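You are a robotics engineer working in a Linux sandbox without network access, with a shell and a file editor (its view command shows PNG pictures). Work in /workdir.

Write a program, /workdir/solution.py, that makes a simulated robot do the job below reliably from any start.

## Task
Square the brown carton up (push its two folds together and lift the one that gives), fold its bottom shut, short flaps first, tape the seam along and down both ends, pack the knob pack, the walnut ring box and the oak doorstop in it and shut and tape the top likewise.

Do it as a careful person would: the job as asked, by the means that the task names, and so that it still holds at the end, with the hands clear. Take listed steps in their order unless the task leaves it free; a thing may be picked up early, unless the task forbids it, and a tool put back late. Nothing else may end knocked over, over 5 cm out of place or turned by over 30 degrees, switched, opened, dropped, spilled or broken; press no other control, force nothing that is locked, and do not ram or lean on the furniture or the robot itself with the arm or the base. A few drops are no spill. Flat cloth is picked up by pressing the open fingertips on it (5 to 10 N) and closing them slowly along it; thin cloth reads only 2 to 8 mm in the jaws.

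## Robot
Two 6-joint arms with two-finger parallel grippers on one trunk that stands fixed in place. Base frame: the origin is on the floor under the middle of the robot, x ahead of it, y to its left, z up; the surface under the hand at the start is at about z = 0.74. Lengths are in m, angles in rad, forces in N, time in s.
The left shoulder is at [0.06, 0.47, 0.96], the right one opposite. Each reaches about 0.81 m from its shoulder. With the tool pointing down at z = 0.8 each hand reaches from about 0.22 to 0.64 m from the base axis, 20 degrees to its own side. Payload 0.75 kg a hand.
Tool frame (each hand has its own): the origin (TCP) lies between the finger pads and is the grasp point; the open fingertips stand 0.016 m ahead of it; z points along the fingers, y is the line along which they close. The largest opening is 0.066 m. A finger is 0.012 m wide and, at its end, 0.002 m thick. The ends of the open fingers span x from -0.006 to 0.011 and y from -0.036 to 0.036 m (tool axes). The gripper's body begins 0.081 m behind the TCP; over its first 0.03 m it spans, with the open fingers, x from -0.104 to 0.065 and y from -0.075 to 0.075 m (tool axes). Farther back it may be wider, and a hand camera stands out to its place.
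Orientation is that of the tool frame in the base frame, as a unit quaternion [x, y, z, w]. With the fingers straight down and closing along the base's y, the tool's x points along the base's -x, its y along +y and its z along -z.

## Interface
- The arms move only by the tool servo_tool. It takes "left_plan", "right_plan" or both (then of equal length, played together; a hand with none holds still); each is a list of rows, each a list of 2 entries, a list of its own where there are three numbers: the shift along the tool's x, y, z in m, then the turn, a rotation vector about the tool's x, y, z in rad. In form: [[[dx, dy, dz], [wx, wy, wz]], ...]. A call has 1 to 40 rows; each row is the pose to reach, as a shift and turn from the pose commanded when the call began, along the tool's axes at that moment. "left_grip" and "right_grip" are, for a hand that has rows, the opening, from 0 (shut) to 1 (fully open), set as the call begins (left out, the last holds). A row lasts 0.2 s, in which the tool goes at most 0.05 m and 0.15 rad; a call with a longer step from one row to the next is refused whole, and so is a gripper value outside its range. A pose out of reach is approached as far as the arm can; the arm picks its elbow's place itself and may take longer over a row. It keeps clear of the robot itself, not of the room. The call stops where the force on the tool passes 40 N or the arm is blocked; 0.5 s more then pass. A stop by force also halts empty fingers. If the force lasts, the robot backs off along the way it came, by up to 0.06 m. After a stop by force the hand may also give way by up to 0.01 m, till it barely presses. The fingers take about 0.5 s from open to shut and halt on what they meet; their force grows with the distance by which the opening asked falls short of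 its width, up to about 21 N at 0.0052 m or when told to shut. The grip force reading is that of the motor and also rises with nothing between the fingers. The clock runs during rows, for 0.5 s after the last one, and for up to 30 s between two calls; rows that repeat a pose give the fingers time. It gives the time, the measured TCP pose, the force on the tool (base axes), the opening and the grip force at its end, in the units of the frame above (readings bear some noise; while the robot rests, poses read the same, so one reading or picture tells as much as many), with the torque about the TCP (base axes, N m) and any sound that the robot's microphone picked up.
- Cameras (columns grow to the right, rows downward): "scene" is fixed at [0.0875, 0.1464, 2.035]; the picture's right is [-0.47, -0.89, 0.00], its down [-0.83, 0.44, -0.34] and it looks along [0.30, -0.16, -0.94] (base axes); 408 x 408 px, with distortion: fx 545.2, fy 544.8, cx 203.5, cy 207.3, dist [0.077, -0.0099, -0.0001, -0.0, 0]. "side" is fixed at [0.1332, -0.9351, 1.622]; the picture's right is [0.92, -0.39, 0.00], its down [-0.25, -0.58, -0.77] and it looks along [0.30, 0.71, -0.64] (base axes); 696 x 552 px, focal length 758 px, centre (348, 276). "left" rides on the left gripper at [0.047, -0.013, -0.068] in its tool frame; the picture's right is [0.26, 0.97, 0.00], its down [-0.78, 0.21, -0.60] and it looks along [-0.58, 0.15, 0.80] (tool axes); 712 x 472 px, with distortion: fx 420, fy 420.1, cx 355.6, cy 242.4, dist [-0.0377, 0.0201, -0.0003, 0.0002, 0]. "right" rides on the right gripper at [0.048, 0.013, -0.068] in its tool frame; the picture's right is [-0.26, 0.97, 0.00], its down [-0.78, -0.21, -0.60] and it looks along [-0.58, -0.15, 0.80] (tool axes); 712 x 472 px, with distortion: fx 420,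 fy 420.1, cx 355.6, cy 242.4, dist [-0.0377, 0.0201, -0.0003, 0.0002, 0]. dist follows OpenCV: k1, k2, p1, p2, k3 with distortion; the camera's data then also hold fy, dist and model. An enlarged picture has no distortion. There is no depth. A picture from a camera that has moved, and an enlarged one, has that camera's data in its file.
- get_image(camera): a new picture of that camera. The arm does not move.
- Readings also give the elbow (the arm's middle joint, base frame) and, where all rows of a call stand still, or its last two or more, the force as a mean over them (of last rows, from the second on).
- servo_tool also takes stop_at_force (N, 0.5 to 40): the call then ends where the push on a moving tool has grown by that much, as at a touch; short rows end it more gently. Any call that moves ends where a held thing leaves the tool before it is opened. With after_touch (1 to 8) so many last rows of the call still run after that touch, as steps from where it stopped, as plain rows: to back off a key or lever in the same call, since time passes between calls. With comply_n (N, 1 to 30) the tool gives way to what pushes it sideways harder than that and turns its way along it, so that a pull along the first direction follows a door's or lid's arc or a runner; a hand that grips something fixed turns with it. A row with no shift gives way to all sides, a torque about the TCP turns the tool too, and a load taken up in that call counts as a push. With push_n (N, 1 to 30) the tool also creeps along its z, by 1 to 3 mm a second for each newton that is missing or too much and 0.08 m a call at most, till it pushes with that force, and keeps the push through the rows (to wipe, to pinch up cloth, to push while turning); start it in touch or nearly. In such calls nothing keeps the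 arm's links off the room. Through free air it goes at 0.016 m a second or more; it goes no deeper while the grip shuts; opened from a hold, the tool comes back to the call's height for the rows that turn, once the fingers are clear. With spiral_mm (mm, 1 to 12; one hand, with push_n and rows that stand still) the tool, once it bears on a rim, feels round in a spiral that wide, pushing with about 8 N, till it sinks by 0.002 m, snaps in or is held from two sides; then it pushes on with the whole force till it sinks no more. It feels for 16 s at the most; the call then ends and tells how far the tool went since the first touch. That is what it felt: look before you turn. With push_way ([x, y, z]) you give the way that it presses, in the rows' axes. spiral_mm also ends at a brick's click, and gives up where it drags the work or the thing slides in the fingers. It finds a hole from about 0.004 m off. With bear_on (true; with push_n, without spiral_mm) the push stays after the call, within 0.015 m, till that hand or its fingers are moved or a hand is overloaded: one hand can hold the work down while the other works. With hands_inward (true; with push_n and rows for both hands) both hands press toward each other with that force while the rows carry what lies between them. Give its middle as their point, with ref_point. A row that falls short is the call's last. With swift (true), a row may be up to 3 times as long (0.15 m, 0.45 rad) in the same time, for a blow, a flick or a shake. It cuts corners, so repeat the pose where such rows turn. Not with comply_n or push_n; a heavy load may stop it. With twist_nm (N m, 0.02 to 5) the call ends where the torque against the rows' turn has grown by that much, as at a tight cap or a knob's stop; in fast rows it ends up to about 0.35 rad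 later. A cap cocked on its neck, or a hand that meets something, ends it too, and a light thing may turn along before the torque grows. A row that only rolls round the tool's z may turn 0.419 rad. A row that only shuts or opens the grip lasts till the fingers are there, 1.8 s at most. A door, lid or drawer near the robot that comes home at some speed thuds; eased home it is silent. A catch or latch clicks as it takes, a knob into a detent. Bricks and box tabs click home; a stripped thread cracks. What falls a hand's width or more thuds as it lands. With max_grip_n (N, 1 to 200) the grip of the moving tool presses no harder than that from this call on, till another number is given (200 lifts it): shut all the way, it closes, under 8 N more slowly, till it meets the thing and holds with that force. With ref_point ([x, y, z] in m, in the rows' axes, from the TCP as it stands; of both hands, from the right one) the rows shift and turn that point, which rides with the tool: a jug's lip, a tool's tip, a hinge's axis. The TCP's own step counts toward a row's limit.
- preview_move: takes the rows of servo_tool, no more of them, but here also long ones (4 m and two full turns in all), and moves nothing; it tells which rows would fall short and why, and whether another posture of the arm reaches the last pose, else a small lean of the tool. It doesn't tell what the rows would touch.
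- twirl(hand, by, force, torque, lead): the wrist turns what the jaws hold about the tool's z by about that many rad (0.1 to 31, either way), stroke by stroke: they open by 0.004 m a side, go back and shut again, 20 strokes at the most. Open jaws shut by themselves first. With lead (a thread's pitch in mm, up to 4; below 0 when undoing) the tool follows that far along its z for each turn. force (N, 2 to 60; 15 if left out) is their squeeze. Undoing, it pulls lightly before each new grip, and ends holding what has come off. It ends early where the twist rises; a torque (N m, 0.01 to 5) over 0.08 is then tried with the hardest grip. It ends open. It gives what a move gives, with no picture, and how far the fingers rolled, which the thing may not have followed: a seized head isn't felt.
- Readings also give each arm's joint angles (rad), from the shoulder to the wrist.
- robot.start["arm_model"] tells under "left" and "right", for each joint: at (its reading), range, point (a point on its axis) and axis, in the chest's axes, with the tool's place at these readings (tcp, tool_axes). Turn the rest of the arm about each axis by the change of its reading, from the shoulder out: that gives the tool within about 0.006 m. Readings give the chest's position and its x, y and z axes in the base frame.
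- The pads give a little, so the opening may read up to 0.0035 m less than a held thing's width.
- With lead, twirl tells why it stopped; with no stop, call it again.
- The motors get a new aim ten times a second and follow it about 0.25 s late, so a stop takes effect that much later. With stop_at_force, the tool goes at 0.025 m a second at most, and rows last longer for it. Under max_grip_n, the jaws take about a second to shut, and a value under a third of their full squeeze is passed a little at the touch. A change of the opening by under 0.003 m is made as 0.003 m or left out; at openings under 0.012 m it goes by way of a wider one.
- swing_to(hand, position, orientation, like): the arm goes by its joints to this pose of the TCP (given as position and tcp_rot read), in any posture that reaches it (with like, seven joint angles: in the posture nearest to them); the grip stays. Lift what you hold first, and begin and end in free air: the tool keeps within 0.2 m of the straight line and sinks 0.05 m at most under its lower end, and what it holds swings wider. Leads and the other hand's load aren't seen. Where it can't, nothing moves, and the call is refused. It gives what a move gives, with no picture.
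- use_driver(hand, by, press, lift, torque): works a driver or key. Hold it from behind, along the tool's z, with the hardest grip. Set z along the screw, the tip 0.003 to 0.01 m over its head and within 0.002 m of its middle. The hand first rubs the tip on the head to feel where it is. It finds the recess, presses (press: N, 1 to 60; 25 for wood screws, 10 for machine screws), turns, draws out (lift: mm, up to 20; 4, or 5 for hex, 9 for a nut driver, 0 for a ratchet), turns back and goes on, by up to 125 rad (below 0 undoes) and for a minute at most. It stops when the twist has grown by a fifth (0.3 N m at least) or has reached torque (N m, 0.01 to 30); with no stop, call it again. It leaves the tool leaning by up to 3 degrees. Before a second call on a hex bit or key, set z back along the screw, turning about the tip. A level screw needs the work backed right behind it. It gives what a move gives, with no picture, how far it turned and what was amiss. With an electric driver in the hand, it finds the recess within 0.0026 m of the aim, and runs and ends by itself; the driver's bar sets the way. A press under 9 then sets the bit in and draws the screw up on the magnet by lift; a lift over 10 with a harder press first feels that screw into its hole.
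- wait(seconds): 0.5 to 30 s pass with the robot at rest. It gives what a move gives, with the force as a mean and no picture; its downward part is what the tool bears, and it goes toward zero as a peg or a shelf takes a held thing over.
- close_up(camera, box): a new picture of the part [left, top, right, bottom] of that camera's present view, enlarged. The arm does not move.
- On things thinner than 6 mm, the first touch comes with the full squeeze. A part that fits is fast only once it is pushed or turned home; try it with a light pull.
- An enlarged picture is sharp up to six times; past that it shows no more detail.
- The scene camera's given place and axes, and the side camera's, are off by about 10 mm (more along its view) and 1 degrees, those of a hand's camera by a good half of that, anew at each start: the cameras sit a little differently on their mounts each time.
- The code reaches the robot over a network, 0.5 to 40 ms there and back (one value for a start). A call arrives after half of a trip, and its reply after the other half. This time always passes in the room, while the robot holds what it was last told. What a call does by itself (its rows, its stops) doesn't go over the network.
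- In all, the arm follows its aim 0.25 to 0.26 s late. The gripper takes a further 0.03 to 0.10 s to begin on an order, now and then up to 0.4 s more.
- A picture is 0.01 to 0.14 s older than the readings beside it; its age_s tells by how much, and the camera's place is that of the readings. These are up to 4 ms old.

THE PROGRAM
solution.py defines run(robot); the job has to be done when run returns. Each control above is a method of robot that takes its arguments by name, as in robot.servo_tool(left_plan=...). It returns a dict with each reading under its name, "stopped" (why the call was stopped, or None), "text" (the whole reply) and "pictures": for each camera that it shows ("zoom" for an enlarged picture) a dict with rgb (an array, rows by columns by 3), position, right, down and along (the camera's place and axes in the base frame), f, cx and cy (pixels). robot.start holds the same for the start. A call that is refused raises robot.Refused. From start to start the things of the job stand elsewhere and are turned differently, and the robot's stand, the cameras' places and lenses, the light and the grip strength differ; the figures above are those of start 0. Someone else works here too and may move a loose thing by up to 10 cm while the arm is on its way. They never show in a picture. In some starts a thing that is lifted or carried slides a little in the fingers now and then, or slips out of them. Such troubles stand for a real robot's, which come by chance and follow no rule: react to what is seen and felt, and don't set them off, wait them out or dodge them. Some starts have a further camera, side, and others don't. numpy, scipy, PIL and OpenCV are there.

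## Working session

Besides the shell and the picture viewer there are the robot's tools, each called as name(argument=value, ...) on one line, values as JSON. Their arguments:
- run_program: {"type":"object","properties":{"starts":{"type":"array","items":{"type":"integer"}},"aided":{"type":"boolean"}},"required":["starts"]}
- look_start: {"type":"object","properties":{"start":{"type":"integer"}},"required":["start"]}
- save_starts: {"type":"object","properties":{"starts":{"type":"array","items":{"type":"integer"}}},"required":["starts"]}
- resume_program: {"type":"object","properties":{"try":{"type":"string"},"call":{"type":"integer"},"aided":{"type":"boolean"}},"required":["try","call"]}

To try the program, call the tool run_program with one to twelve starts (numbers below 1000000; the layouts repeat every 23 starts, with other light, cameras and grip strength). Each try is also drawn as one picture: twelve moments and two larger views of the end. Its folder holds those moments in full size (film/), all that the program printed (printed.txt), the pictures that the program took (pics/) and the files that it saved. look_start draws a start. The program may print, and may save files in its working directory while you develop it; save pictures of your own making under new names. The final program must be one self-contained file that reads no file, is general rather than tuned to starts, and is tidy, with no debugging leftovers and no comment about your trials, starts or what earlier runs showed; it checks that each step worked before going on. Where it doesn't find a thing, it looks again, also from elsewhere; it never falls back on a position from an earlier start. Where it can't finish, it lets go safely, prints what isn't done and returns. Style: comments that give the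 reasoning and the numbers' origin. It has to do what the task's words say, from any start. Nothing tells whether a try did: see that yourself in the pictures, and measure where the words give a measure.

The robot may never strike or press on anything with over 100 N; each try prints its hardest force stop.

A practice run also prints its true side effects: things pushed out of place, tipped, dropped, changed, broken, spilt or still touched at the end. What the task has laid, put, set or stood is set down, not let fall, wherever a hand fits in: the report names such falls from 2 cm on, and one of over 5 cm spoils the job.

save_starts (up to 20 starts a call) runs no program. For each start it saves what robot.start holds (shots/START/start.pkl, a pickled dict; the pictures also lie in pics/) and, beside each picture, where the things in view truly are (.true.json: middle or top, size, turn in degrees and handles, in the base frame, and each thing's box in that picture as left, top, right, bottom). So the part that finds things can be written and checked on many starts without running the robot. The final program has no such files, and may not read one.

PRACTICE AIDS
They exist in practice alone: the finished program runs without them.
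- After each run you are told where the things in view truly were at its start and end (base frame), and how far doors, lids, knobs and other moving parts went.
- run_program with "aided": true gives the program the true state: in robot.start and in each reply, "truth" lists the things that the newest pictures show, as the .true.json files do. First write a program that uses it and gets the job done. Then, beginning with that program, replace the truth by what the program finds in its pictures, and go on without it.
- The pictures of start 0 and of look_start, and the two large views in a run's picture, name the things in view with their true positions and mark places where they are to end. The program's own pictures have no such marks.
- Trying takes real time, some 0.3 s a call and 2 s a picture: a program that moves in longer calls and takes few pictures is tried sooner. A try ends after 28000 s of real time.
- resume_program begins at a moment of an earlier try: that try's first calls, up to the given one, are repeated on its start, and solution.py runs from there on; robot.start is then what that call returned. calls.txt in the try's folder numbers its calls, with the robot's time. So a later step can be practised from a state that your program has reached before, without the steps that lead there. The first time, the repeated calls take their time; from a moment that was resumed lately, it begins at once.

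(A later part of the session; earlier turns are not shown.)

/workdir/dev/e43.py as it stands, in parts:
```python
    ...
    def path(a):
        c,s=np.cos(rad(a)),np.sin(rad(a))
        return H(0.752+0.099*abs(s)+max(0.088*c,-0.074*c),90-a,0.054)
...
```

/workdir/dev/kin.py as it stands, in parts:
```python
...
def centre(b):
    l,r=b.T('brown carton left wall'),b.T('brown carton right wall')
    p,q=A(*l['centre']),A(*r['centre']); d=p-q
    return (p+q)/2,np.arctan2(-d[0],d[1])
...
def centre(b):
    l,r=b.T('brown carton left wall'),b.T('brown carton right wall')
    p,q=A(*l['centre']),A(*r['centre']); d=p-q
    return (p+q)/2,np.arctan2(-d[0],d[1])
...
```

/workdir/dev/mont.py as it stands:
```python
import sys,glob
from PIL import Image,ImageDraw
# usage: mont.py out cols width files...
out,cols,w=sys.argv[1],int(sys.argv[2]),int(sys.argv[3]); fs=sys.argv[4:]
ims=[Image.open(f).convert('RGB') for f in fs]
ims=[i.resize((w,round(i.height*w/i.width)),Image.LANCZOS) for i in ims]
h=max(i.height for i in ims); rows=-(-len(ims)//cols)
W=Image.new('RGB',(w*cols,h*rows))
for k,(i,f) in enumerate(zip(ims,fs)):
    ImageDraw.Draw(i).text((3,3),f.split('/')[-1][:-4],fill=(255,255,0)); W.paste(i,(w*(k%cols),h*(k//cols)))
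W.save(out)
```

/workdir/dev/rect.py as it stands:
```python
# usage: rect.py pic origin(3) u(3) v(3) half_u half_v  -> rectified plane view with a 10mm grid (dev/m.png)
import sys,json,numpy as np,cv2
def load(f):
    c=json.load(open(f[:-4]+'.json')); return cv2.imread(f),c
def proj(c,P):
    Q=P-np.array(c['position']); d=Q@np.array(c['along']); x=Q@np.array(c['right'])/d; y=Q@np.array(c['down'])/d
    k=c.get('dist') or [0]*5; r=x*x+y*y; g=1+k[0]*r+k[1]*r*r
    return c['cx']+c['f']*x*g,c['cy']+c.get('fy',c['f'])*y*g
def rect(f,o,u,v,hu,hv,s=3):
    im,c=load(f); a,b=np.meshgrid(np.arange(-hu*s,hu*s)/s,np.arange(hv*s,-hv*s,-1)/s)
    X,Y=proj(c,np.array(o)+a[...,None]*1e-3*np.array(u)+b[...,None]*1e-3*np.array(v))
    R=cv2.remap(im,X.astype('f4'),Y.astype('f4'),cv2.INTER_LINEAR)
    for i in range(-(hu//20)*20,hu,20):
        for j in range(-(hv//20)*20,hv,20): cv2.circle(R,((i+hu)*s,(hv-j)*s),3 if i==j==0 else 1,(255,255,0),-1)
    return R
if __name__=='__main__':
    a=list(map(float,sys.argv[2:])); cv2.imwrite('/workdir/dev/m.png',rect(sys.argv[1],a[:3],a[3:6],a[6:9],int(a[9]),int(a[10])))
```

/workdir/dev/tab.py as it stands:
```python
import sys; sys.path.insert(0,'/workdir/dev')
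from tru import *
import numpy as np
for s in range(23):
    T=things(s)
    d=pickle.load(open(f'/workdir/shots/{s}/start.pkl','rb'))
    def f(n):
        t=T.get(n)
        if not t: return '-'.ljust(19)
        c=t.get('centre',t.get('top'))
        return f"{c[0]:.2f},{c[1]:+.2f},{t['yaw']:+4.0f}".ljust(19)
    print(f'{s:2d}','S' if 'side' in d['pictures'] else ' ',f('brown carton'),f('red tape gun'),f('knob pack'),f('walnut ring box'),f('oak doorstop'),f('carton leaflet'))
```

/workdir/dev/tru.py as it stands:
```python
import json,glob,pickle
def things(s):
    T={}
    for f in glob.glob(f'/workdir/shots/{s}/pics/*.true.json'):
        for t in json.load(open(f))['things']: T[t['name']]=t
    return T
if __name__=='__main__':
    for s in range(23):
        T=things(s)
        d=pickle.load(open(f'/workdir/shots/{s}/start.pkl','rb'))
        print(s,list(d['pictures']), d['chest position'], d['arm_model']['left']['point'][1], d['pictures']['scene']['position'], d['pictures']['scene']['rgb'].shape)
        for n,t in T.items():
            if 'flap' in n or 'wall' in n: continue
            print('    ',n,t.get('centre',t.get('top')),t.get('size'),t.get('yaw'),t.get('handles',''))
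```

```bash
cd /workdir; cat dev/kin.py
```

```text
SH={'left':A(0.06,0.47,0.96),'right':A(0.06,-0.47,0.96)}
SG={'left':-1,'right':1}
L1,L2,L3,BEND=0.3059,0.300,0.1997,0.1974
LIM=np.array([[-3.05,3.05],[-1.815,1.2217],[0.035,3.106],[-3.05,3.05],[-1.83,2.199],[-3.05,3.05]])
def Ry(a): return rv([0,a,0])
def Rx(a): return rv([a,0,0])
TOOL0=np.array([[0,0,1],[0,1,0],[-1,0,0.]])
def fk(h,q,full=False):
    g=SG[h]; R=Rz(g*q[0]); e=SH[h]+R@Ry(q[1]+BEND)@A(0,0,L1)
    R=R@Ry(q[1]+q[2]-np.pi/2); w=e+R@A(L2,0,0)
    R=R@Rx(g*q[3])@Ry(q[4])@Rx(g*q[5])@TOOL0
    return (w+R[:,2]*L3,R,e,w) if full else (w+R[:,2]*L3,R)
def wrap(a): return (a+np.pi)%(2*np.pi)-np.pi
def ik(h,p,R,like=None):
    g=SG[h]; w=p-R[:,2]*L3-SH[h]; d=np.linalg.norm(w)
    if d>L1+L2-1e-4: return None
    az=np.arctan2(w[1],w[0]); el=np.arctan2(w[2],np.hypot(w[0],w[1]))
    a1=np.arccos((L1**2+d*d-L2**2)/(2*L1*d)); a2=np.arccos((L2**2+d*d-L1**2)/(2*L2*d))
    q1=np.pi/2-el-a1-BEND; pit=a2-el; q2=pit+np.pi/2-q1
    M=(Rz(az)@Ry(pit)).T@R@TOOL0.T
    b=np.arccos(np.clip(M[0,0],-1,1)); a=np.arctan2(M[1,0],-M[2,0]); c=np.arctan2(M[0,1],M[0,2])
    S=[A(g*az,q1,q2,g*a,b,g*c),A(g*az,q1,q2,g*wrap(a+np.pi),-b,g*wrap(c+np.pi))]
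    like=np.zeros(6) if like is None else like
    for s in S:
        s[3]=like[3]+wrap(s[3]-like[3]); s[5]=like[5]+wrap(s[5]-like[5])
    return min(S,key=lambda s:abs(s[3]-like[3]))
def joints(r,h): return np.delete(np.array(r[h+'_joint angles'],float),2)
def reach(h,p,R): return np.linalg.norm(p-R[:,2]*L3-SH[h])
def ikn(h,p,R,like):
    "both wrist branches, the one nearest to like (no wrapping past the limits)"
    a=ik(h,p,R)
    if a is None: return None
    b=a.copy(); b[3]=wrap(b[3]+np.pi); b[4]=-b[4]; b[5]=wrap(b[5]+np.pi)
    S=[s for s in(a,b) if np.all(s>LIM[:,0]) and np.all(s<LIM[:,1])]
    return min(S,key=lambda s:(s[4]*like[4]<0,np.abs(s-like).sum())) if S else None
def jmove(b,left=None,right=None,like=None,**k):
    T={h:t for h,t in(('left',left),('right',right)) if t is not None}; Q={}
    for h,t in T.items():
        q0=ik(h,*b.cmd[h],like=joints(b.last,h)); q1=ikn(h,*t,like=np.zeros(6) if like is None else like[h]); Q[h]=(q0,q1)
        assert q1 is not None,('unreachable',h,reach(h,*t))
    n=max(2,int(max(np.abs(q[1]-q[0]).max() for q in Q.values())/0.1))
    return b.move(**{h:[fk(h,q0+(q1-q0)*i/n) for i in range(1,n+1)] for h,(q0,q1) in Q.items()},step=0.045,turn=0.14,**k)
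KJ=A(72,225,220,95,140,30)
def jac(h,q):
    p,R=fk(h,q); J=np.zeros((6,6))
    for i in range(6):
        d=q.copy(); d[i]+=1e-6; a,B=fk(h,d); J[:3,i]=(a-p)/1e-6; J[3:,i]=lg(B@R.T)/1e-6
    return J
def push(h,p,R,F):
    q=ik(h,p,R); J=jac(h,q); d=J@(J[:3].T@np.asarray(F,float)/KJ)
    return p+d[:3],rv(d[3:])@R
UP={h:A(0,0,0,0,1.5,0) for h in SH}
SIDE={'left':1,'right':-1}
def tip(p,R): return (np.asarray(p,float)-R[:,2]*0.016,R)
class Trk:
    def __init__(s,b): s.b=b; s.bias={h:np.zeros(3) for h in SH}
    def go(s,L,gain=0.0,mask=A(1,1,1),lim=0.03,**k):
        L=L if isinstance(L,list) else [L]; k.setdefault('hold',1)
        r=s.b.move(**{h:[(w[h][0]+s.bias[h],w[h][1]) for w in L] for h in L[0]},**k)
        for h in L[0]:
            s.bias[h]=np.clip(s.bias[h]+gain*mask*(L[-1][h][0]-s.b.pose(h)[0]),-lim,lim)
        return r
    def settle(s,w,n=2,**k):
        for i in range(n+1):
            s.go(w,gain=0.9 if i<n else 0,**k)
            if max(np.linalg.norm(w[h][0]-s.b.pose(h)[0]) for h in w)<0.0015: break
    def zero(s):
        for h in s.bias: s.bias[h]=np.zeros(3)
def centre(b):
    l,r=b.T('brown carton left wall'),b.T('brown carton right wall')
    p,q=A(*l['centre']),A(*r['centre']); d=p-q
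    return (p+q)/2,np.arctan2(-d[0],d[1])
def arc(a,r,t=0.005): a=rad(a); return r*np.sin(a)-t*np.cos(a), r*np.cos(a)+t*np.sin(a)
def short_flaps(b,C,yaw):
    T=Trk(b); Y=Rz(yaw)
    def hands(u,z,lean=25): return {h:tip(C+Y@A(0,s*(0.097-u),z-0.004),Y@Rx(-s*rad(lean))@DOWN) for h,s in SIDE.items()}
    T.go(hands(-0.025,0.09),lg_=0,rg=0); T.settle(hands(-0.02,0.042),1)
    for A_ in ((0,15,30),(45,60,75),(90,105,120),(135,150),(155,)):
        T.go([hands(*arc(a,0.042),np.interp(a,[100,140],[25,10])) for a in A_],gain=0.8,step=0.008); b.car(A_[-1])
    b.show(); b.call('wait',seconds=10)
    T.go([hands(*arc(a,0.042),np.interp(a,[100,140],[25,10])) for a in (130,110,90)],step=0.012); T.zero(); T.go(hands(0.04,0.09)); b.car('rel')
def long_hands(C,Y,u,z,dy=0,lean=48,out=18):
    return {h:tip(C+Y@A(-s*(0.067-u),s*dy,z),Y@Ry(-s*rad(out))@frame([0,-s*np.sin(rad(lean)),-np.cos(rad(lean))],[s,0,0])) for h,s in SIDE.items()}
def long_flaps(b,C,yaw):
    T=Trk(b); Y=Rz(yaw)
    jmove(b,**long_hands(C,Y,-0.025,0.1,0.03),like=UP); T.settle(long_hands(C,Y,-0.02,0.048),1)
    for A_ in ((0,10,20),(30,40),(50,60),(70,80),(90,)):
        T.go([long_hands(C,Y,*arc(a,0.048,0.004)) for a in A_],gain=0.8,step=0.008); b.car(A_[-1])
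    T.go(long_hands(C,Y,0.048,0)); b.car('dn'); b.show()
    return T
def centre(b):
    l,r=b.T('brown carton left wall'),b.T('brown carton right wall')
    p,q=A(*l['centre']),A(*r['centre']); d=p-q
    return (p+q)/2,np.arctan2(-d[0],d[1])
def lean_in(s,l,flip=1): return frame([0,-s*np.sin(rad(l)),-np.cos(rad(l))],[-s*flip,0,0])
def gunpose(P,phi,lam=60,Y=np.eye(3),sw=None):
    "tool pose for the roller centre at P, gun leaning phi toward travel (-x of Y), tool leaning lam toward -y"
    G=Y@Ry(-rad(phi))
    return (P+G@A(0.033,0,0.235),G@Rx(rad(lam))@Rz(-np.pi/2)@DOWN)
def gunframe(b):
    t=b.T('red tape gun'); p,R=b.pose('right'); c=A(*t['centre']); d=c-A(*t['handles'][0])
    gy=R[:,1]; gx=unit(d-gy*(d@gy)); G=np.column_stack([gx,gy,np.cross(gx,gy)])
    return c+G@A(0.141,-0.05,0),G
G0=np.column_stack([[0,0,-1],[1,0,0],[0,-1,0]]).astype(float)
class Gun:
    def __init__(s,b): s.b=b; s.fit()
    def fit(s):
        P,G=gunframe(s.b); p,R=s.b.pose('right'); s.off=G.T@(p-P); s.rel=G.T@R
    def pose(s,P,phi,Y=np.eye(3)):
        G=Y@Ry(-rad(phi))@G0; return (P+G@s.off,G@s.rel)
    def now(s):
        p,R=s.b.pose('right'); G=R@s.rel.T; return p-G@s.off
    def show(s,tag,C,Y):
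        P,G=gunframe(s.b); G=Y.T@G; q,Q=s.b.cmd['right']; Pc=q-Q@s.rel.T@s.off
        print(s.b.n,tag,'roller',np.round(Y.T@(P-C)*1e3),'read',np.round(Y.T@(s.now()-C)*1e3),'cmd',np.round(Y.T@(Pc-C)*1e3),'phi %.0f side %.0f'%(deg(np.arctan2(G[0,0],-G[2,0])),deg(np.arcsin(G[1,0]))),'w',s.b.last['right_grip_width'],s.b.last.get('sound',''))
def turn(b,E,to):
    C,yaw=centre(b); C[2]=E[2]
    def pin(C,yaw,z): return (C+Rz(yaw)@A(-0.067,0,z),Rz(yaw-np.pi/2)@DOWN)
    T=Trk(b); T.settle({'right':pin(C,yaw,0.1)},1,rg=0.6); T.go({'right':pin(C,yaw,0.04)},gain=0.8); T.go({'right':pin(C,yaw,0.04)},rg=0,hold=3)
    T.go([{'right':pin(C+(E-C)*f,yaw+(to-yaw)*f,0.042)} for f in np.linspace(0,1,16)[1:]],gain=0.8)
    T.go({'right':pin(E,to,0.042)},rg=0.5,hold=2); T.zero(); T.go({'right':pin(E,to,0.12)}); b.car('turned')
def fhand(C,Y,h,u,z,lean=45,x=0): s=SIDE[h]; return {h:tip(C+Y@A(x,s*(0.067-u),z),Y@lean_in(s,lean))}
def long_flaps(b,C,Y):
    T=Trk(b)
    def hands(u,z): return {**fhand(C,Y,'left',u,z),**fhand(C,Y,'right',u,z)}
    jmove(b,**hands(-0.04,0.11),like=UP,lg_=1,rg=1); print(joints(b.last,'left'),joints(b.last,'right'))
    T.settle(hands(-0.025,0.046),1)
    for A_ in ((0,10,20),(30,40),(50,60),(70,80),(90,)):
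        T.go([hands(*arc(a,0.046,0.007)) for a in A_],gain=0.8,step=0.008)
    T.go(hands(0.046,0.002)); b.car('dn'); print(joints(b.last,'left'),joints(b.last,'right'))
    for h in SH: T.bias[h]*=0.6
    T.go(fhand(C,Y,'right',0.032,0.002),step=0.008)
    T.go([fhand(C,Y,'left',0.05,0.018,55),fhand(C,Y,'left',0.08,0.018,58,0.01)],step=0.008)
    T.go(fhand(C,Y,'left',0.08,-0.012,58,0.01),step=0.008)
    T.go(fhand(C,Y,'right',0.0,0.09)); b.car('held'); b.show()
def pick_gun(b,c0,yaw,at=-0.094):
    G=Rz(yaw); R=G@DOWN; g=c0+G@A(at,-0.017,0.029)
    jmove(b,right=(g+A(0,0,0.2),R),like=UP,rg=0.8)
    b.goto(right=(g+A(0,0,0.07),R),it=1); b.pic('scene')
    b.goto(right=(g,R),step=0.015,it=2)
    b.move(right=b.cmd['right'],rg=0,hold=4); p=b.cmd['right'][0]
    b.move(right=[(p+G@A(0.24*(1-np.cos(a)),0,0.24*np.sin(a)),R) for a in np.linspace(0.1,1.0,10)]+[(p+G@A(0.13,0,0.32),R)],step=0.02,hold=3); b.gun()
def gunframe(b):
    t=b.T('red tape gun'); p,R=b.pose('right'); c=A(*t['centre']); d=c-A(*t['handles'][0])
    gz=unit(np.cross(d,R[:,1])); gx=rv(-gz*np.arctan2(17,94))@unit(d); G=np.column_stack([gx,np.cross(gz,gx),gz])
    return c+G@A(0.141,-0.05,0),G
def gunframe(b):
    t=b.T('red tape gun'); p,R=b.pose('right'); c=A(*t['centre']); d=c-A(*t['handles'][0])
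    gz=unit(np.cross(d,-R[:,1])); gx=rv(-gz*np.arctan2(17,94))@unit(d); G=np.column_stack([gx,np.cross(gz,gx),gz])
    return c+G@A(0.141,-0.05,0),G
def pick_gun(b,c0,yaw,at=-0.046):
    G=Rz(yaw); R=G@Rz(np.pi)@DOWN; g=c0+G@A(at,-0.017,0.036)
    jmove(b,right=(g+A(0,0,0.2),R),like=UP,rg=0.7)
    b.goto(right=(g+A(0,0,0.07),R),it=1); b.pic('scene')
    b.goto(right=(g,R),step=0.015,it=2)
    b.move(right=b.cmd['right'],rg=0,hold=4); p=b.cmd['right'][0]; b.show('grip',['right']); b.gun()
    b.move(right=[(p+G@A(0.2*(1-np.cos(a)),0,0.2*np.sin(a)),R) for a in np.linspace(0.1,0.8,8)]+[(p+G@A(0.06,0,0.27),R)],step=0.02,hold=3); b.show('lift',['right']); b.gun()
def sq(C,yaw,th,d,beta,h):
    s=SIDE[h]; B=Rz(yaw)@Ry(rad(th))
    return tip(C+B@A(0,s*d,0),B@lean_in(s,90-beta))
def put_gun(b,c0,yaw,at=-0.046,rho=0.6):
    G=Rz(yaw); R=G@Rz(np.pi)@DOWN; g=c0+G@A(at,-0.017,0.036)
    jmove(b,right=(g+G@A(0.05,0,0.25),R),like=UP)
    b.move(right=[(g+G@A(0.2*(1-np.cos(a)),0,0.2*np.sin(a)+0.004),R) for a in np.linspace(rho+0.1,0,8)],step=0.015,hold=2); b.gun('down'); b.show('',['right'])
    b.move(right=b.cmd['right'],rg=0.7,hold=2); b.move(right=(g+A(0,0,0.2),R)); b.gun('left')
def sq(C,yaw,th,d,beta,h,flip=1):
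    s=SIDE[h]; B=Rz(yaw)@Ry(rad(th))
    return tip(C+B@A(0,s*d,0),B@lean_in(s,90-beta,flip))
def box(b):
    "centre and seam yaw of the squared carton, from the truth of whatever walls show"
    for n,d in(('',(0,0.067)),(' back wall',(0,-0.067)),(' left wall',(0.097,0)),(' right wall',(-0.097,0))):
        t=b.T('brown carton'+n)
        if t and n=='': return A(*t['centre'])+Rz(rad(t['yaw']))@A(*d,0)*(1 if b.T('brown carton inside') is None or (A(*b.T('brown carton inside')['centre'])-A(*t['centre']))@Rz(rad(t['yaw']))[:,1]>0 else -1),rad(t['yaw'])
def box(b):
    t=b.T('brown carton'); k=b.T('brown carton back wall'); c=A(*t['centre'])
    if k: d=A(*k['centre'])-c; c=c+d/2
    yaw=(rad(t['yaw'])+np.pi*0.75)%np.pi-np.pi*0.75
    if not k: c=c+Rz(yaw)@A(0,0.067,0)*np.sign((A(*b.T('brown carton left wall')['centre'])-c)@Rz(yaw)[:,1])
    return c,yaw
def repose(b,C,yaw,E,to,z,lean=40):
    def H(C,yaw,d,z):
        Y=Rz(yaw); c=A(C[0],C[1],z)
        return {'left':tip(c+Y@A(0,d,0),Y@lean_in(1,lean)),'right':tip(c+Y@A(0,-d,0),Rz(rad(10))@lean_in(-1,lean))}
    jmove(b,**H(C,yaw,0.1,z+0.09),like=UP,lg_=1,rg=0)
    T=Trk(b); T.settle(H(C,yaw,0.088,z),1); T.go(H(C,yaw,0.066,z),step=0.008); b.car('sq')
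    T.go([H(C+(E-C)*f,yaw+(to-yaw)*f,0.066,z) for f in np.linspace(0,1,9)[1:]],step=0.01); b.car('turned')
    T.go([H(E,to,0.095,z),H(E,to,0.12,z+0.09)])
NEG={h:A(0,0,0,0,-1,0) for h in SH}
def rollhands(C,yaw,th,d,err=(0,0)):
    "end-on squeeze; th=0: big camera up"
    return {h:tip(C+Rz(yaw)@A(0,s*d,0),Rz(yaw)@Rx(-s*rad(err[0]))@Rz(s*rad(err[1]))@Ry(rad(th))@lean_in(s,90,-1)) for h,s in SIDE.items()}
```

```bash
cd /workdir; for f in e12 e13 e14 e15 e20 e24 e30; do echo "#### $f"; cat dev/$f.py; done
```

```text
#### e12
START=13
def run(robot):
    b=Bot(robot,('019_start13',15))
    b.pic('side')
    L,R=b.cmd['left'][0],b.cmd['right'][0]
    b.show('0')
    for i in range(8):
        R=R+A(0,0.004,0.010); L=L+A(-0.001,-0.001,0.001)
        b.move(left=(L,None),right=(R,None),step=0.005,hold=1); b.show('sq'); b.car()
        if b.T('brown carton left wall')['now']>12: break
    b.pic('side')
    b.save()
#### e13
START=13
def run(robot):
    b=Bot(robot,('020_start13',20))
    L,R=b.cmd['left'][0],b.cmd['right'][0]
    p=b.pose('right')[0]; t0=rad(15.3); r=0.1265
    H=p-r*A(0,-np.cos(t0),np.sin(t0)); off=R-p
    for th in (25,35,45,55,65,75,85,92,98):
        k=max(0.35,1-(th-15)/60)
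        q=H+r*A(0,-np.cos(rad(th)),np.sin(rad(th)))
        d=unit(A(0,0.19+0.13*np.cos(rad(th)),-0.13*np.sin(rad(th))))
        q=q+d*0.032*k+A(-0.008*k,0,0.007)
        b.move(left=(L,None),right=(q,None),step=0.008,hold=1); b.show(f'{th}',['right']); b.car()
    b.pic('side')
    b.move(left=(b.pose('left')[0]+A(0,0.015,0.02),None),right=(b.pose('right')[0]+A(0,-0.04,0.03),None),hold=3); b.car()
    b.call('wait',seconds=10); b.car()
    b.pic('side'); b.pic('scene')
    b.save()
#### e14
START=13
def run(robot):
    b=Bot(robot,('021_start13',24))
    b.pic('side')
    pl,RL=b.cmd['left']; t=rad(52); R2=frame([0,-np.sin(t),-np.cos(t)],[1,0,0])
    tipL=pl+RL[:,2]*0.016+A(0.012,0.012,0.008)
    b.move(left=(tipL-R2[:,2]*0.016,R2),turn=0.08,hold=1); b.show('lean'); b.car()
    p=b.pose('right')[0]; t0=rad(b.T('brown carton left wall')['now']); r=0.1265
    H=p-r*A(0,-np.cos(t0),np.sin(t0))
    for th in (70,85,95,105,115):
        q=H+r*A(0,-np.cos(rad(th)),np.sin(rad(th)))
        d=unit(A(0,0.19+0.13*np.cos(rad(th)),-0.13*np.sin(rad(th))))
        q=q+d*0.011+A(-0.004,0,0.004)
        b.move(right=(q,None),step=0.008,hold=1); b.show(f'{th}',['right']); b.car()
    b.pic('side')
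    for th in (100,85,70,55,40):
        q=H+r*A(0,-np.cos(rad(th)),np.sin(rad(th)))+A(0,-0.01,0.0)
        b.move(right=(q,None),step=0.008,hold=1); b.car(th)
    b.call('wait',seconds=10); b.car()
    b.save()
#### e15
START=13
def run(robot):
    b=Bot(robot,('022_start13',32))
    b.pic('side')
    b.move(left=(b.pose('left')[0]+A(0,0.08,0.08),None)); b.car()
    b.move(left=(A(0.35,0.2,1.0),None)); b.car()
    p=b.pose('right')[0]; t0=rad(b.T('brown carton left wall')['now']); r=0.1265
    H=p-r*A(0,-np.cos(t0),np.sin(t0))
    for top in (140,155):
        for th in range(125,top+1,15):
            q=H+r*A(0,-np.cos(rad(th)),np.sin(rad(th)))+A(0,0,-0.005)
            b.move(right=(q,None),step=0.008,hold=1); b.show(f'{th}',['right']); b.car()
        b.move(right=[(H+r*A(0,-np.cos(rad(th)),np.sin(rad(th)))+A(0,-0.004*(top-th)/30,0),None) for th in range(top,64,-5)],step=0.008,hold=2); b.car('rel')
        if top==140: b.move(right=[(H+r*A(0,-np.cos(rad(th)),np.sin(rad(th)))+A(0,0,-0.003),None) for th in range(70,120,5)],step=0.008); b.car('again')
    b.pic('side')
    b.save()
#### e20
START=13
def run(robot):
    b=Bot(robot,('023_start13',38))
    b.pic('side')
    C=A(0.385,-0.089,0.808); E=A(0.345,-0.06,0.853)
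    def hands(C,phi,back=0,sp=0):
        out={}
        for h,s in(('left',1),('right',-1)):
            Q=Ry(phi); S=Rz(-s*sp); R=Q@S@Ry(rad(-62))@DOWN
            out[h]=(C+Q@(A(-0.048,s*0.096,0)+S@A(-0.038-back,0,0.004)),R)
        return out
    b.move(right=(b.cmd['right'][0]+A(0,-0.04,0.08),None))
    jmove(b,right=(A(0.25,-0.1,0.95),DOWN),rg=1); b.move(right=[(A(0.25,-0.1,0.875),None),(A(0.345,-0.1,0.875),None),(A(0.32,-0.1,0.96),None)],step=0.015); b.car()
    c=b.T('brown carton'); C=A(c['centre'][0],c['centre'][1]-0.007,0.808)
    UP={h:A(0,0,0,0,1.5,0) for h in b.cmd}
    jmove(b,**hands(C+A(0,0,0.17),0,0.03),lg_=0.6,rg=0.6,like=UP); print(joints(b.last,'left'),joints(b.last,'right'))
    b.move(**hands(C+A(0,0,0.07),0,0.06))
    b.goto(**hands(C+A(0,0,0.02),0,0.05),it=1); b.show('pre'); b.car()
    off={h:b.cmd[h][0]-hands(C+A(0,0,0.02),0,0.05)[h][0] for h in b.cmd}
    def mv(L,**k): return b.move(**{h:[(w[h][0]+off[h],w[h][1]) for w in L] for h in b.cmd},**k)
    mv([hands(C,0)],step=0.015,hold=1); b.show('in'); b.car()
    mv([hands(C,0)],lg_=0,rg=0,hold=3); b.show('shut'); b.car(); b.pic('side')
    L=[]
    for p in range(0,91,5):
        f=p/90; c=C+(E-C)*f; c[2]=0.74+0.113*np.sin(rad(p))+0.068*np.cos(rad(p))+0.025
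        L.append(hands(c,rad(p),0,rad(15)*f))
    mv(L,hold=1); b.show('turned'); b.car(); b.pic('side')
    mv([hands(E,rad(90),0,rad(15))],step=0.006,hold=1); b.show('down'); b.car()
    mv([hands(E,rad(90),0,0.05)],step=0.006,hold=1)
    mv([hands(E,rad(90),0,0.05)],lg_=0.5,rg=0.5,hold=2)
    b.move(**{h:(b.cmd[h][0]+A(0,s*0.0,0.05),Ry(rad(-28))@b.cmd[h][1]) for h,s in(('left',1),('right',-1))}); b.car()
    b.pic('side')
    b.save()
#### e24
START=13
def run(robot):
    b=Bot(robot,('032_start13',50))
    b.pic('side')
    mv=lambda d,**k:b.move(**{h:(b.cmd[h][0]+d,None) for h in SH},**k)
    mv(A(0.035,0.01,0),step=0.01); mv(A(0,0,-0.023),step=0.006,hold=1)
    mv(A(0,0,0),lg_=0.5,rg=0.5,hold=2)
    b.move(**{h:(b.cmd[h][0]+A(0,0,0.06),Ry(rad(-28))@b.cmd[h][1]) for h in SH}); b.car()
    b.pic('side'); C,yaw=centre(b); C[2]=0.902; print(C,deg(yaw))
    short_flaps(b,C,yaw)
    C,yaw=centre(b); C[2]=0.902; print(C,deg(yaw))
    long_flaps(b,C,yaw)
    b.pic('side')
    b.save()
#### e30
START=13
def run(robot):
    b=Bot(robot,('037_start13',67))
    b.pic('side')
    b.move(left=(A(0.33,0.2,1.05),DOWN),right=(b.cmd['right'][0]+A(0,0,0.03),None))
    turn(b,A(0.38,-0.04,0.902),rad(60)); b.pic('side')
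    C,yaw=centre(b); C[2]=0.902; print(C,deg(yaw)); Y=Rz(yaw-np.pi/2)
    long_flaps(b,C,Y)
    pick_gun(b,A(0.434,-0.461,0.74),rad(10))
    Y2=Y@Rz(np.pi); P=A(0.45,-0.3,0.88)
    b.move(right=gunpose(P,0,0,Y2),hold=1); b.gun('yaw')
    for lam in (-60,-85,-60):
        b.move(right=gunpose(P,0,lam,Y2),hold=1); b.gun(lam); print(joints(b.last,'right'))
    b.pic('side'); b.car()
    b.save()
```

```bash
cd /workdir; for f in e10 e36 e37 e38 e39 e42 e43 e44; do echo "#### $f"; cat dev/$f.py; done; python3 dev/tab.py; ls runs | tail -5; ls runs/061_start13/pics
```

```text
#### e10
START=13
def run(robot):
    b=Bot(robot)
    c=A(0.39,-0.09,0.74); t=rad(18); u=rad(36)
    RL=frame([0,-np.sin(t),-np.cos(t)],[1,0,0]); RR=frame([0,np.sin(u),-np.cos(u)],[-1,0,0])
    tip=lambda p,R:(p-R[:,2]*0.016,R)
    l=c+A(0,0.095,0); r=c+A(0,-0.225,0)
    print(reach('left',*tip(l,RL)))
    b.move(left=tip(l+A(0,0.02,0.12),RL),right=tip(r+A(0,-0.02,0.12),RR),lg_=0,rg=0)
    b.goto(left=tip(l+A(0,0.02,0.015),RL),right=tip(r+A(0,-0.02,0.015),RR),it=1); b.show('pre')
    L,R=b.cmd['left'][0]+A(0,0,-0.016),b.cmd['right'][0]+A(0,0,-0.014)
    b.move(left=(L,None),right=(R,None),step=0.004,hold=1); b.show('down')
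    b.pic('side')
    L,R=L+A(0,-0.018,0),R+A(0,0.028,0)
    b.move(left=(L,None),right=(R,None),step=0.005,hold=1); b.show('clamp'); b.car()
    b.pic('left'); b.pic('right'); b.pic('side')
    for i in range(6):
        R=R+A(0,0.005,0.004 if i<4 else 0); L=L+A(-0.002,-0.003,0)
        b.move(left=(L,None),right=(R,None),step=0.005,hold=1); b.show('sq'); b.car()
        if b.T('brown carton left wall')['now']>8: break
    b.save()
#### e36
START=13
def run(robot):
    b=Bot(robot,('043_start13',90))
    pick_gun(b,A(0.434,-0.461,0.74),rad(10)); b.pic('side'); b.pic('right')
    C=A(0.3785,-0.0345,0.902); Y=Rz(rad(-32))
    jmove(b,right=(A(0.42,-0.38,1.05),Y@Rz(np.pi/2)@DOWN),like=UP,hold=1); b.pic('scene'); b.gun('yaw')
    g=Gun(b); print(g.off,deg(lg(g.rel)))
    b.move(right=g.pose(C+Y@A(0.18,-0.05,0),-20,Y),hold=1); g.show('',C,Y); b.gun(); g.fit(); print(g.off,deg(lg(g.rel)),joints(b.last,'right'))
    T=Trk(b); T.bias['right']=A(0,0,0.008)
    def go(x,z,phi,step=0.008):
        r=T.go({'right':g.pose(C+Y@A(x,0,z),phi,Y)},step=step); g.show('%.2f'%(A(*b.last['right_torque'])@Y[:,1]),C,Y)
    go(0.135,-0.03,-45,0.02); b.pic('side'); b.pic('scene')
    for d in (0.01,0.02,0.03,0.04): go(0.1115-d,-0.03,-45)
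    b.car(); b.pic('side')
    b.save()
#### e37
START=13
def run(robot):
    b=Bot(robot,('049_start13',105))
    C=A(0.3785,-0.0345,0.902); Y=Rz(rad(-32)); b.pic('scene')
    g=Gun(b); T=Trk(b); T.bias['right']=A(0,0,0.008)
    def go(L,step=0.008,tag=''):
        r=T.go([{'right':g.pose(C+Y@A(x,0,z),phi,Y)} for x,z,phi in L],step=step,turn=0.06); g.show(tag+' %.2f'%(A(*b.last['right_torque'])@Y[:,1]),C,Y)
    go([(0.125,-0.028,-62)],0.02)
    go([(0.085,-0.028,-62)]); b.pic('side')
    go([(0.085,-0.005,-62)])
    go([(0.105,0.02,-55)]); go([(0.095,0.022,-40)])
    go([(0.085,0.0,-25)]); b.pic('side')
    go([(0.04,-0.004,-10)]); b.car(); b.zoomat('scene',C,0.3)
    L=Trk(b); L.go([fhand(C,Y,'left',0.08,0.02,58,0.01),fhand(C,Y,'left',0.018,0.02,50,0.0)],step=0.01); L.go(fhand(C,Y,'left',0.018,-0.015,50,0.0),step=0.008); b.car(); b.show('',['left'])
    go([(-0.02,-0.004,0)]); go([(-0.085,-0.004,20)]); b.pic('side'); b.zoomat('scene',C,0.3)
    go([(-0.105,0.005,40)]); go([(-0.115,0.0,60)]); go([(-0.10,-0.02,68)]); go([(-0.08,-0.03,68)]); b.pic('side')
    go([(-0.08,-0.05,68)]); b.car(); b.pic('side'); b.zoomat('scene',C,0.3)
    go([(-0.09,-0.05,50)]); go([(-0.09,-0.05,35)]);  b.pic('side'); b.zoomat('scene',C,0.3)
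    go([(-0.09,-0.05,25)]); b.car()
    go([(-0.15,-0.04,25)]);  b.zoomat('side',C,0.4); b.zoomat('scene',C,0.3)
    go([(-0.15,0.06,10)]); go([(-0.1,0.1,0)]); b.car()
    b.move(right=(A(0.42,-0.38,1.1),b.cmd['right'][1]),left=(b.cmd['left'][0]+A(0,0.1,0.15),None)); b.zoomat('side',C,0.3); b.zoomat('scene',C,0.3); b.car()
    print([k for k in b.last]); b.save()
#### e38
START=13
def run(robot):
    b=Bot(robot,('050_start13',110))
    C=A(0.3785,-0.0345,0.902); Y=Rz(rad(-32)); b.pic('scene')
    g=Gun(b); bias=A(0,0.003,0.024)
    def go(x,z,phi,free=(0,1,0),n=0,step=0.008,dz=None):
        P=A(x,0,z)
        for i in range(n+1):
            c=P+bias
            if dz is not None: c[2]=z+dz
            b.move(right=g.pose(C+Y@c,phi,Y),step=step,turn=0.06,hold=1); e=(P-Y.T@(g.now()-C))*A(*free)
            bias[:]=np.clip(bias+0.8*e,-0.03,0.03)
            if np.abs(e).max()<0.003: break
        g.show('%.2f'%(A(*b.last['right_torque'])@Y[:,1]),C,Y)
    go(0.085,-0.012,-62)
    go(0.112,0.024,-50,(1,1,1),3); go(0.085,0.024,-35,(1,1,1),2)
    go(0.085,0.015,-30,dz=-0.011); 
    go(0.045,0.015,-15,(1,1,0),dz=-0.011); b.car(); b.zoomat('scene',C,0.3)
    L=Trk(b); L.go([fhand(C,Y,'left',0.08,0.025,58,0.01),fhand(C,Y,'left',0.018,0.025,50,0.0)],step=0.01); L.go(fhand(C,Y,'left',0.018,-0.015,50,0.0),step=0.008); b.car(); b.show('',['left'])
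    go(-0.02,0.015,0,(1,1,0),dz=-0.011); go(-0.088,0.015,25,(1,1,0),dz=-0.011); b.car(); b.zoomat('scene',C,0.3)
    bias[2]=0.012
    go(-0.1,0.022,45,(1,1,1),1); go(-0.122,0.01,60,(1,1,1),1); go(-0.122,-0.018,68,(1,1,1),2); go(-0.085,-0.018,68); b.zoomat('side',C,0.4)
    go(-0.085,-0.05,68); b.car(); b.zoomat('side',C,0.4); b.zoomat('scene',C,0.3)
    go(-0.095,-0.05,50,(0,1,1)); go(-0.1,-0.05,35,(0,1,1));  b.zoomat('side',C,0.4); b.zoomat('scene',C,0.3)
    go(-0.1,-0.05,25); b.car()
    go(-0.15,-0.04,25);  b.zoomat('side',C,0.4); b.zoomat('scene',C,0.3)
    go(-0.15,0.06,10); go(-0.1,0.1,0); b.car()
    b.move(right=(A(0.42,-0.38,1.1),b.cmd['right'][1]),left=(b.cmd['left'][0]+A(0,0.25,0.2),None)); b.zoomat('side',C,0.3); b.zoomat('scene',C,0.3); b.car()
    b.save()
#### e39
START=13
def run(robot):
    b=Bot(robot,('051_start13',128))
    C=A(0.3785,-0.0345,0.902); Y=Rz(rad(-32)); b.pic('scene')
    g=Gun(b); bias=A(-0.004,0.003,0.016)
    def go(x,z,phi,free=(0,1,0),n=0,step=0.008,dz=None):
        P=A(x,0,z)
        for i in range(n+1):
            c=P+bias
            if dz is not None: c[2]=z+dz
            b.move(right=g.pose(C+Y@c,phi,Y),step=step,turn=0.06,hold=1); e=(P-Y.T@(g.now()-C))*A(*free)
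            bias[:]=np.clip(bias+0.8*e,-0.03,0.03)
            if np.abs(e).max()<0.003: break
        g.show('%.2f'%(A(*b.last['right_torque'])@Y[:,1]),C,Y)
    b.move(left=(b.cmd['left'][0]+Y@A(-0.008,0,-0.015),None),step=0.008,hold=1); b.show('',['left'])
    go(-0.075,-0.018,68); b.car()
    go(-0.075,-0.045,68); b.car(); b.zoomat('side',C+Y@A(-0.1,0,-0.03),0.2); b.zoomat('scene',C+Y@A(-0.1,0,-0.03),0.2)
    go(-0.095,-0.045,50,(0,1,1)); go(-0.1,-0.045,35,(0,1,1)); b.zoomat('side',C+Y@A(-0.1,0,-0.03),0.2)
    go(-0.1,-0.045,25); b.car(); b.zoomat('side',C+Y@A(-0.1,0,-0.03),0.2)
    go(-0.135,-0.045,25);  b.zoomat('side',C+Y@A(-0.1,0,-0.03),0.2)
    go(-0.145,-0.045,60); b.zoomat('side',C+Y@A(-0.1,0,-0.03),0.2); b.zoomat('scene',C+Y@A(-0.1,0,-0.03),0.2)
    go(-0.15,0.06,10); go(-0.1,0.1,0); b.car()
    b.move(right=(A(0.42,-0.38,1.1),b.cmd['right'][1]),left=(b.cmd['left'][0]+A(0,0.25,0.2),None)); b.zoomat('scene',C+Y@A(-0.1,0,-0.03),0.2); b.car()
    b.save()
#### e42
START=13
def run(robot):
    b=Bot(robot,('053_start13',154)); b.pic('scene')
    C,yaw=box(b); repose(b,C,yaw,A(0.38,-0.06,0),0,0.87)
    def H(C,yaw,z,d,be): return {h:sq(A(C[0],C[1],z),yaw,0,d,be,h,1) for h in SH}
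    C,yaw=box(b); jmove(b,**H(C,yaw,0.95,0.12,0),like=UP,lg_=1,rg=1); b.pic('scene'); print(joints(b.last,'left'),joints(b.last,'right'))
    for be in (0,8,16,-8,-14):
        C,yaw=box(b); z=0.87
        T=Trk(b); T.go(H(C,yaw,z,0.095,be)); T.settle(H(C,yaw,z,0.085,be),1)
        T.go(H(C,yaw,z,0.054,be),step=0.008); b.car(be)
        T.go(H(C,yaw,z+0.035,0.054,be),step=0.012); b.car('up %.3f %.3f'%(b.pose('left')[0][2],b.pose('right')[0][2]))
        T.go(H(C,yaw,z-0.005,0.054,be),step=0.012); T.go(H(C,yaw,z,0.095,be))
    b.save()
#### e43
START=13
def run(robot):
    b=Bot(robot,('059_start13',161)); b.pic('scene')
    C,yaw=box(b); C[2]=0.83; print(C,yaw)
    H=lambda z,th,d: rollhands(A(C[0],C[1],z),yaw,th,d)
    jmove(b,**H(0.95,90,0.11),like=NEG,lg_=0.35,rg=0.35); b.pic('scene'); print(joints(b.last,'left'),joints(b.last,'right'))
    T=Trk(b); T.go(H(0.85,90,0.09),gain=0.8); T.settle(H(0.828,90,0.082),1); b.show(); b.pic('side')
    T.go(H(0.828,90,0.054),step=0.006); b.show(); b.car('sq')
    for h in SH: T.bias[h][2]=0.006
    def path(a):
        c,s=np.cos(rad(a)),np.sin(rad(a))
        return H(0.752+0.099*abs(s)+max(0.088*c,-0.074*c),90-a,0.054)
    T.go(path(0),step=0.01); b.car()
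    for k in range(4):
        r=T.go([path(a) for a in np.linspace(45*k,45*k+45,10)[1:]],step=0.015,turn=0.1); b.pic('side'); b.show(); b.car(k)
        if r['stopped']: b.save(); return
    T.go(H(0.815,-90,0.054),step=0.005); b.car(); b.show()
    T.go(H(0.82,-90,0.1),step=0.008); b.car()
    T.go(H(0.98,-90,0.17)); b.pic('side'); b.zoomat('scene',C,0.35); b.car()
    b.save()
#### e44
START=13
def run(robot):
    b=Bot(robot,('060_start13',183))
    P=A(0.3,0.0,1.15)
    for th,g in ((90,1),(0,1),(0,0.0)):
        b.move(left=(P,Ry(rad(th))@lean_in(1,90,-1)),lg_=g,hold=2); b.zoomat('scene',P+A(0,0.09,0),0.32); print(b.pose('left'))
    b.save()
 0 S 0.39,-0.11,  -2     0.46,-0.46, +14     0.33,+0.20,-173     0.60,+0.18,-127     0.39,+0.10, +30     0.75,-0.15, -90    
 1 S 0.46,-0.09,-110     -                   0.57,+0.14, +24     0.36,+0.08, +71     0.40,+0.20,-154     -                  
 2 S 0.35,-0.09, -94     -                   0.53,+0.06,  +8     0.40,+0.08, -30     0.36,+0.20,+122     -                  
 3 S 0.50,-0.12,-101     0.47,-0.42,  +6     0.50,+0.04, -12     0.31,+0.14, -36     0.47,+0.19,+162     -                  
 4 S 0.47,-0.10,-105     0.46,-0.46, +14     0.43,+0.09,+160     0.31,-0.01, -89     0.51,+0.17,  +7     0.75,-0.16, -92    
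 5 S 0.41,-0.12,-118     0.42,-0.41, +10     0.56,+0.19,-176     0.39,+0.21, -65     0.45,+0.09, +39     0.73,-0.16, -93    
 6 S 0.32,-0.14,-101     0.41,-0.54, +15     0.52,-0.07, -52     0.36,+0.03,+142     0.49,+0.10,-169     0.71,-0.25, -90    
 7 S 0.39,-0.14, -90     -                   0.46,+0.03,+169     0.33,+0.15,  -8     0.48,+0.12,-165     -                  
 8 S 0.35,-0.22, -78     0.43,-0.50, +10     0.55,-0.03, -77     0.55,+0.09,-135     0.37,+0.05,+115     0.70,-0.26, -89    
 9 S -                   0.47,-0.54, +11     0.42,-0.04, +14     0.40,+0.05, -91     0.50,+0.09,+129     -                  
10 S 0.46,-0.19, -74     0.46,-0.49,  +5     0.52,+0.02,+136     0.33,-0.01,  +9     0.46,+0.12,+167     0.74,-0.21, -90    
11 S 0.41,-0.07, -68     -                   0.60,+0.12, -99     0.35,+0.15,+140     0.47,+0.14,  -4     -                  
12 S 0.41,-0.15, -78     -                   0.49,+0.05,+176     0.55,+0.13, -49     0.34,+0.13,+179     -                  
13 S 0.39,-0.09, -90     0.43,-0.46, +10     0.55,+0.01, +97     0.39,+0.18, +20     0.47,+0.12, +88     0.72,-0.15, -90    
14 S 0.42,-0.13, -81     0.50,-0.44, +15     0.61,+0.05, -90     0.37,+0.04, -61     0.47,+0.19,+178     0.82,-0.15, -90    
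15 S 0.47,-0.12,-103     0.47,-0.44, +18     0.57,+0.12, +60     0.32,+0.05,  +0     0.48,+0.12, -94     -                  
16 S 0.39,-0.19, -90     -                   0.43,-0.01, -11     0.33,-0.05, +31     0.31,+0.07, +31     -                  
17 S 0.41,-0.17, -92     0.47,-0.48,  +1     0.59,-0.14,+108     0.31,+0.08,+121     0.50,+0.01,-101     0.75,-0.25, -89    
18 S 0.34,-0.10, -21     0.42,-0.37,  +3     0.43,+0.05,+142     0.32,+0.13, +68     0.47,+0.22, -31     0.71,-0.09, -87    
19 S 0.47,-0.13,-105     -                   0.50,+0.05,-122     0.59,+0.17,+112     0.45,+0.17,  -4     -                  
20 S 0.44,-0.14, -90     -                   0.61,-0.05,+121     0.32,+0.12, +63     0.55,+0.15,+141     -                  
21 S 0.36,-0.20,-110     -                   0.38,-0.03, +15     0.32,+0.09, -55     0.51,+0.03,-110     -                  
22 S 0.39,-0.12, -98     -                   0.55,+0.02,  +0     0.58,+0.19,-159     0.37,+0.10, -85     -                  
057_start13
058_start13
059_start13
060_start13
061_start13
238_zoom.json
238_zoom.png
241_zoom.json
241_zoom.png
243_zoom.json
243_zoom.png
245_zoom.json
245_zoom.png
```

```bash
cd /workdir; cat runs/061_start13/printed.txt | head -30; cat > dev/t6.py <<'E'
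import sys; sys.path.insert(0,'/workdir/dev')
from rect import *
ims=[rect(f'/workdir/runs/061_start13/pics/{n}_zoom.png',[0.302,0.081,1.141],[1,0,0],[0,1,0],140,130,2) for n in (241,243,245)]
cv2.imwrite('/workdir/dev/m.png',np.hstack(ims))
E
python3 dev/t6.py; ls runs/061_start13/pics/*.png | wc -l
```

```text
(array([0.3028, 0.0011, 1.1394]), array([[-0.9999, -0.0114,  0.0084],
       [-0.0086,  0.0141, -0.9999],
       [ 0.0113, -0.9998, -0.0142]]))
(array([0.3022, 0.0011, 1.142 ]), array([[-0.0111,  0.9999,  0.0069],
       [ 0.015 ,  0.0071, -0.9999],
       [-0.9998, -0.011 , -0.015 ]]))
(array([0.3016, 0.0009, 1.1426]), array([[-0.008 ,  1.    ,  0.004 ],
       [ 0.012 ,  0.004 , -0.9999],
       [-0.9999, -0.008 , -0.012 ]]))
4
```

View /workdir/dev/m.png

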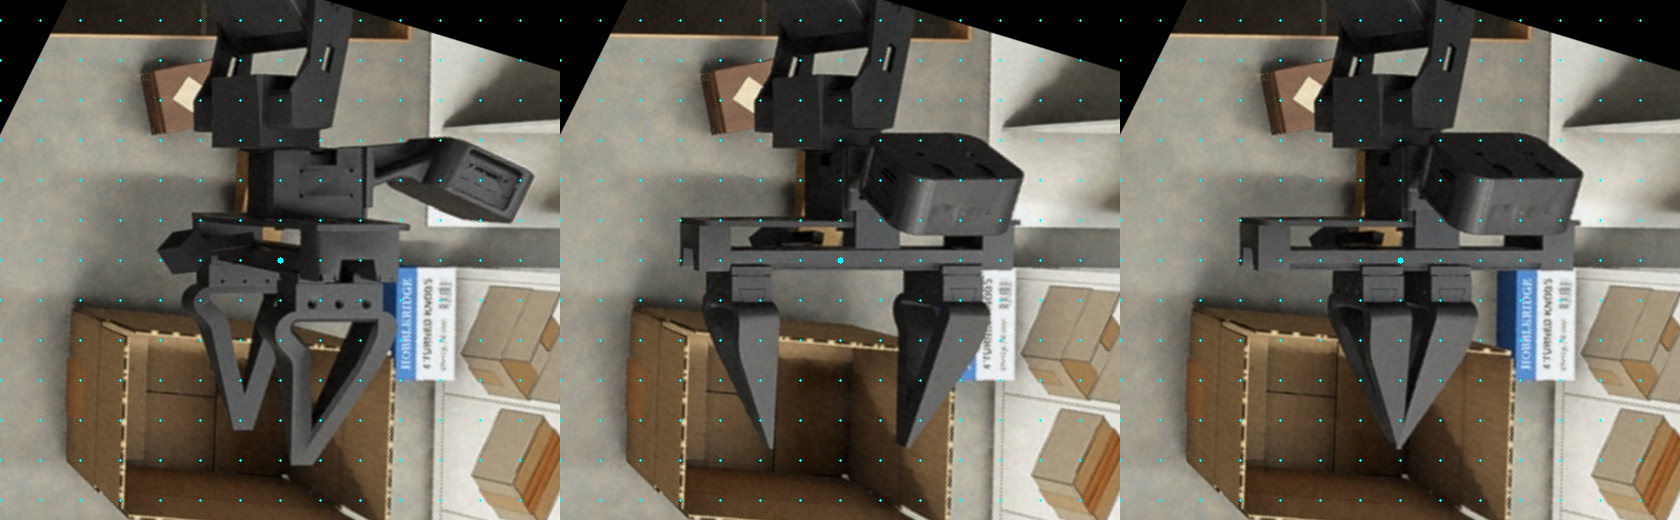

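```bash
cd /workdir
python3 - <<'E'
import json
d=json.load(open('/workdir/shots/13/pics/000_scene.true.json'))
d=d if isinstance(d,list) else d.get('things',d)
for t in d:
    if 'flap' in t['name']: continue
    print(t)
E
ls shots/13/pics
```

```text
{'name': 'brown carton', 'centre': [0.39, -0.09, 0.742], 'size': [0.19, 0.096, 0.004], 'yaw': -90.0, 'tilt': 0, 'foot_top_z': [0.74, 0.743], 'box': [162, 257, 250, 305]}
{'name': 'knob pack', 'centre': [0.55, 0.005, 0.756], 'size': [0.095, 0.05, 0.032], 'yaw': 97.0, 'tilt': 0, 'foot_top_z': [0.74, 0.772], 'box': [115, 181, 167, 218]}
{'name': 'brown carton inside', 'top': [0.348, -0.09, 0.808], 'size': [0.178, 0.118], 'yaw': -90.0}
{'name': 'walnut ring box', 'centre': [0.393, 0.183, 0.759], 'size': [0.054, 0.054, 0.038], 'yaw': 20.0, 'tilt': 0, 'foot_top_z': [0.74, 0.778], 'box': [52, 295, 101, 345]}
{'name': 'oak doorstop', 'centre': [0.466, 0.117, 0.757], 'size': [0.11, 0.038, 0.034], 'yaw': 88.0, 'tilt': 0, 'foot_top_z': [0.74, 0.774], 'box': [75, 250, 130, 289]}
{'name': 'brown carton left wall', 'centre': [0.39, -0.06, 0.748], 'moves': 'turns', 'axis': [-1.0, 0.0, 0.0], 'pivot': [0.39, -0.125, 0.748], 'now': 2.0, 'shut_open': [90.0, 0.0], 'box': [163, 231, 249, 303]}
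{'name': 'brown carton back wall', 'centre': [0.39, -0.22, 0.75], 'moves': 'turns', 'axis': [-1.0, 0.0, 0.0], 'pivot': [0.39, -0.315, 0.748], 'now': 178.0, 'shut_open': [90.0, 0.0], 'box': [225, 190, 341, 274]}
{'name': 'red tape gun', 'centre': [0.434, -0.461, 0.769], 'size': [0.307, 0.125, 0.058], 'yaw': 10.0, 'tilt': 0, 'foot_top_z': [0.74, 0.798], 'handles': [[0.345, -0.494, 0.769]], 'box': [344, 87, 413, 191]}
{'name': 'carton leaflet', 'centre': [0.719, -0.155, 0.873], 'size': [0.42, 0.193, 0.265], 'yaw': -90.0, 'tilt': 0, 'foot_top_z': [0.74, 1.005], 'box': [41, -3, 287, 186]}
000_left.json
000_left.png
000_left.true.json
000_right.json
000_right.png
000_right.true.json
000_scene.json
000_scene.png
000_scene.true.json
000_side.json
000_side.png
000_side.true.json
```

View /workdir/shots/13/pics/000_side.png

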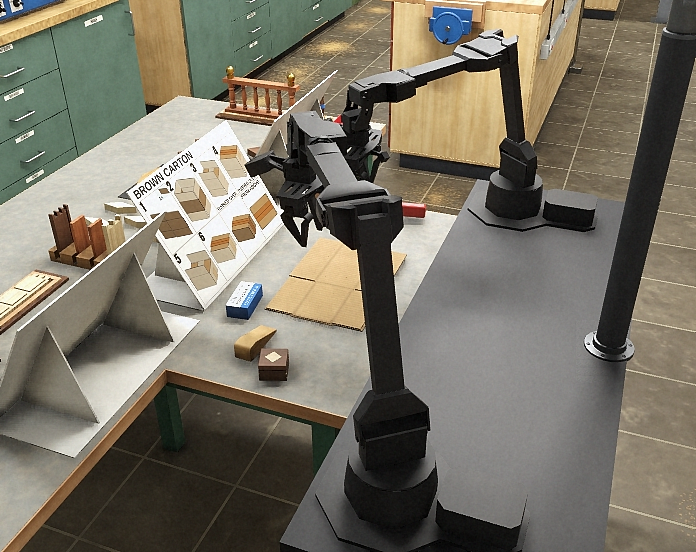

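```bash
cd /workdir; python3 dev/mont.py dev/m.png 3 600 shots/13/pics/000_scene.png shots/13/pics/000_left.png shots/13/pics/000_right.png
```

```text
(no output)
```

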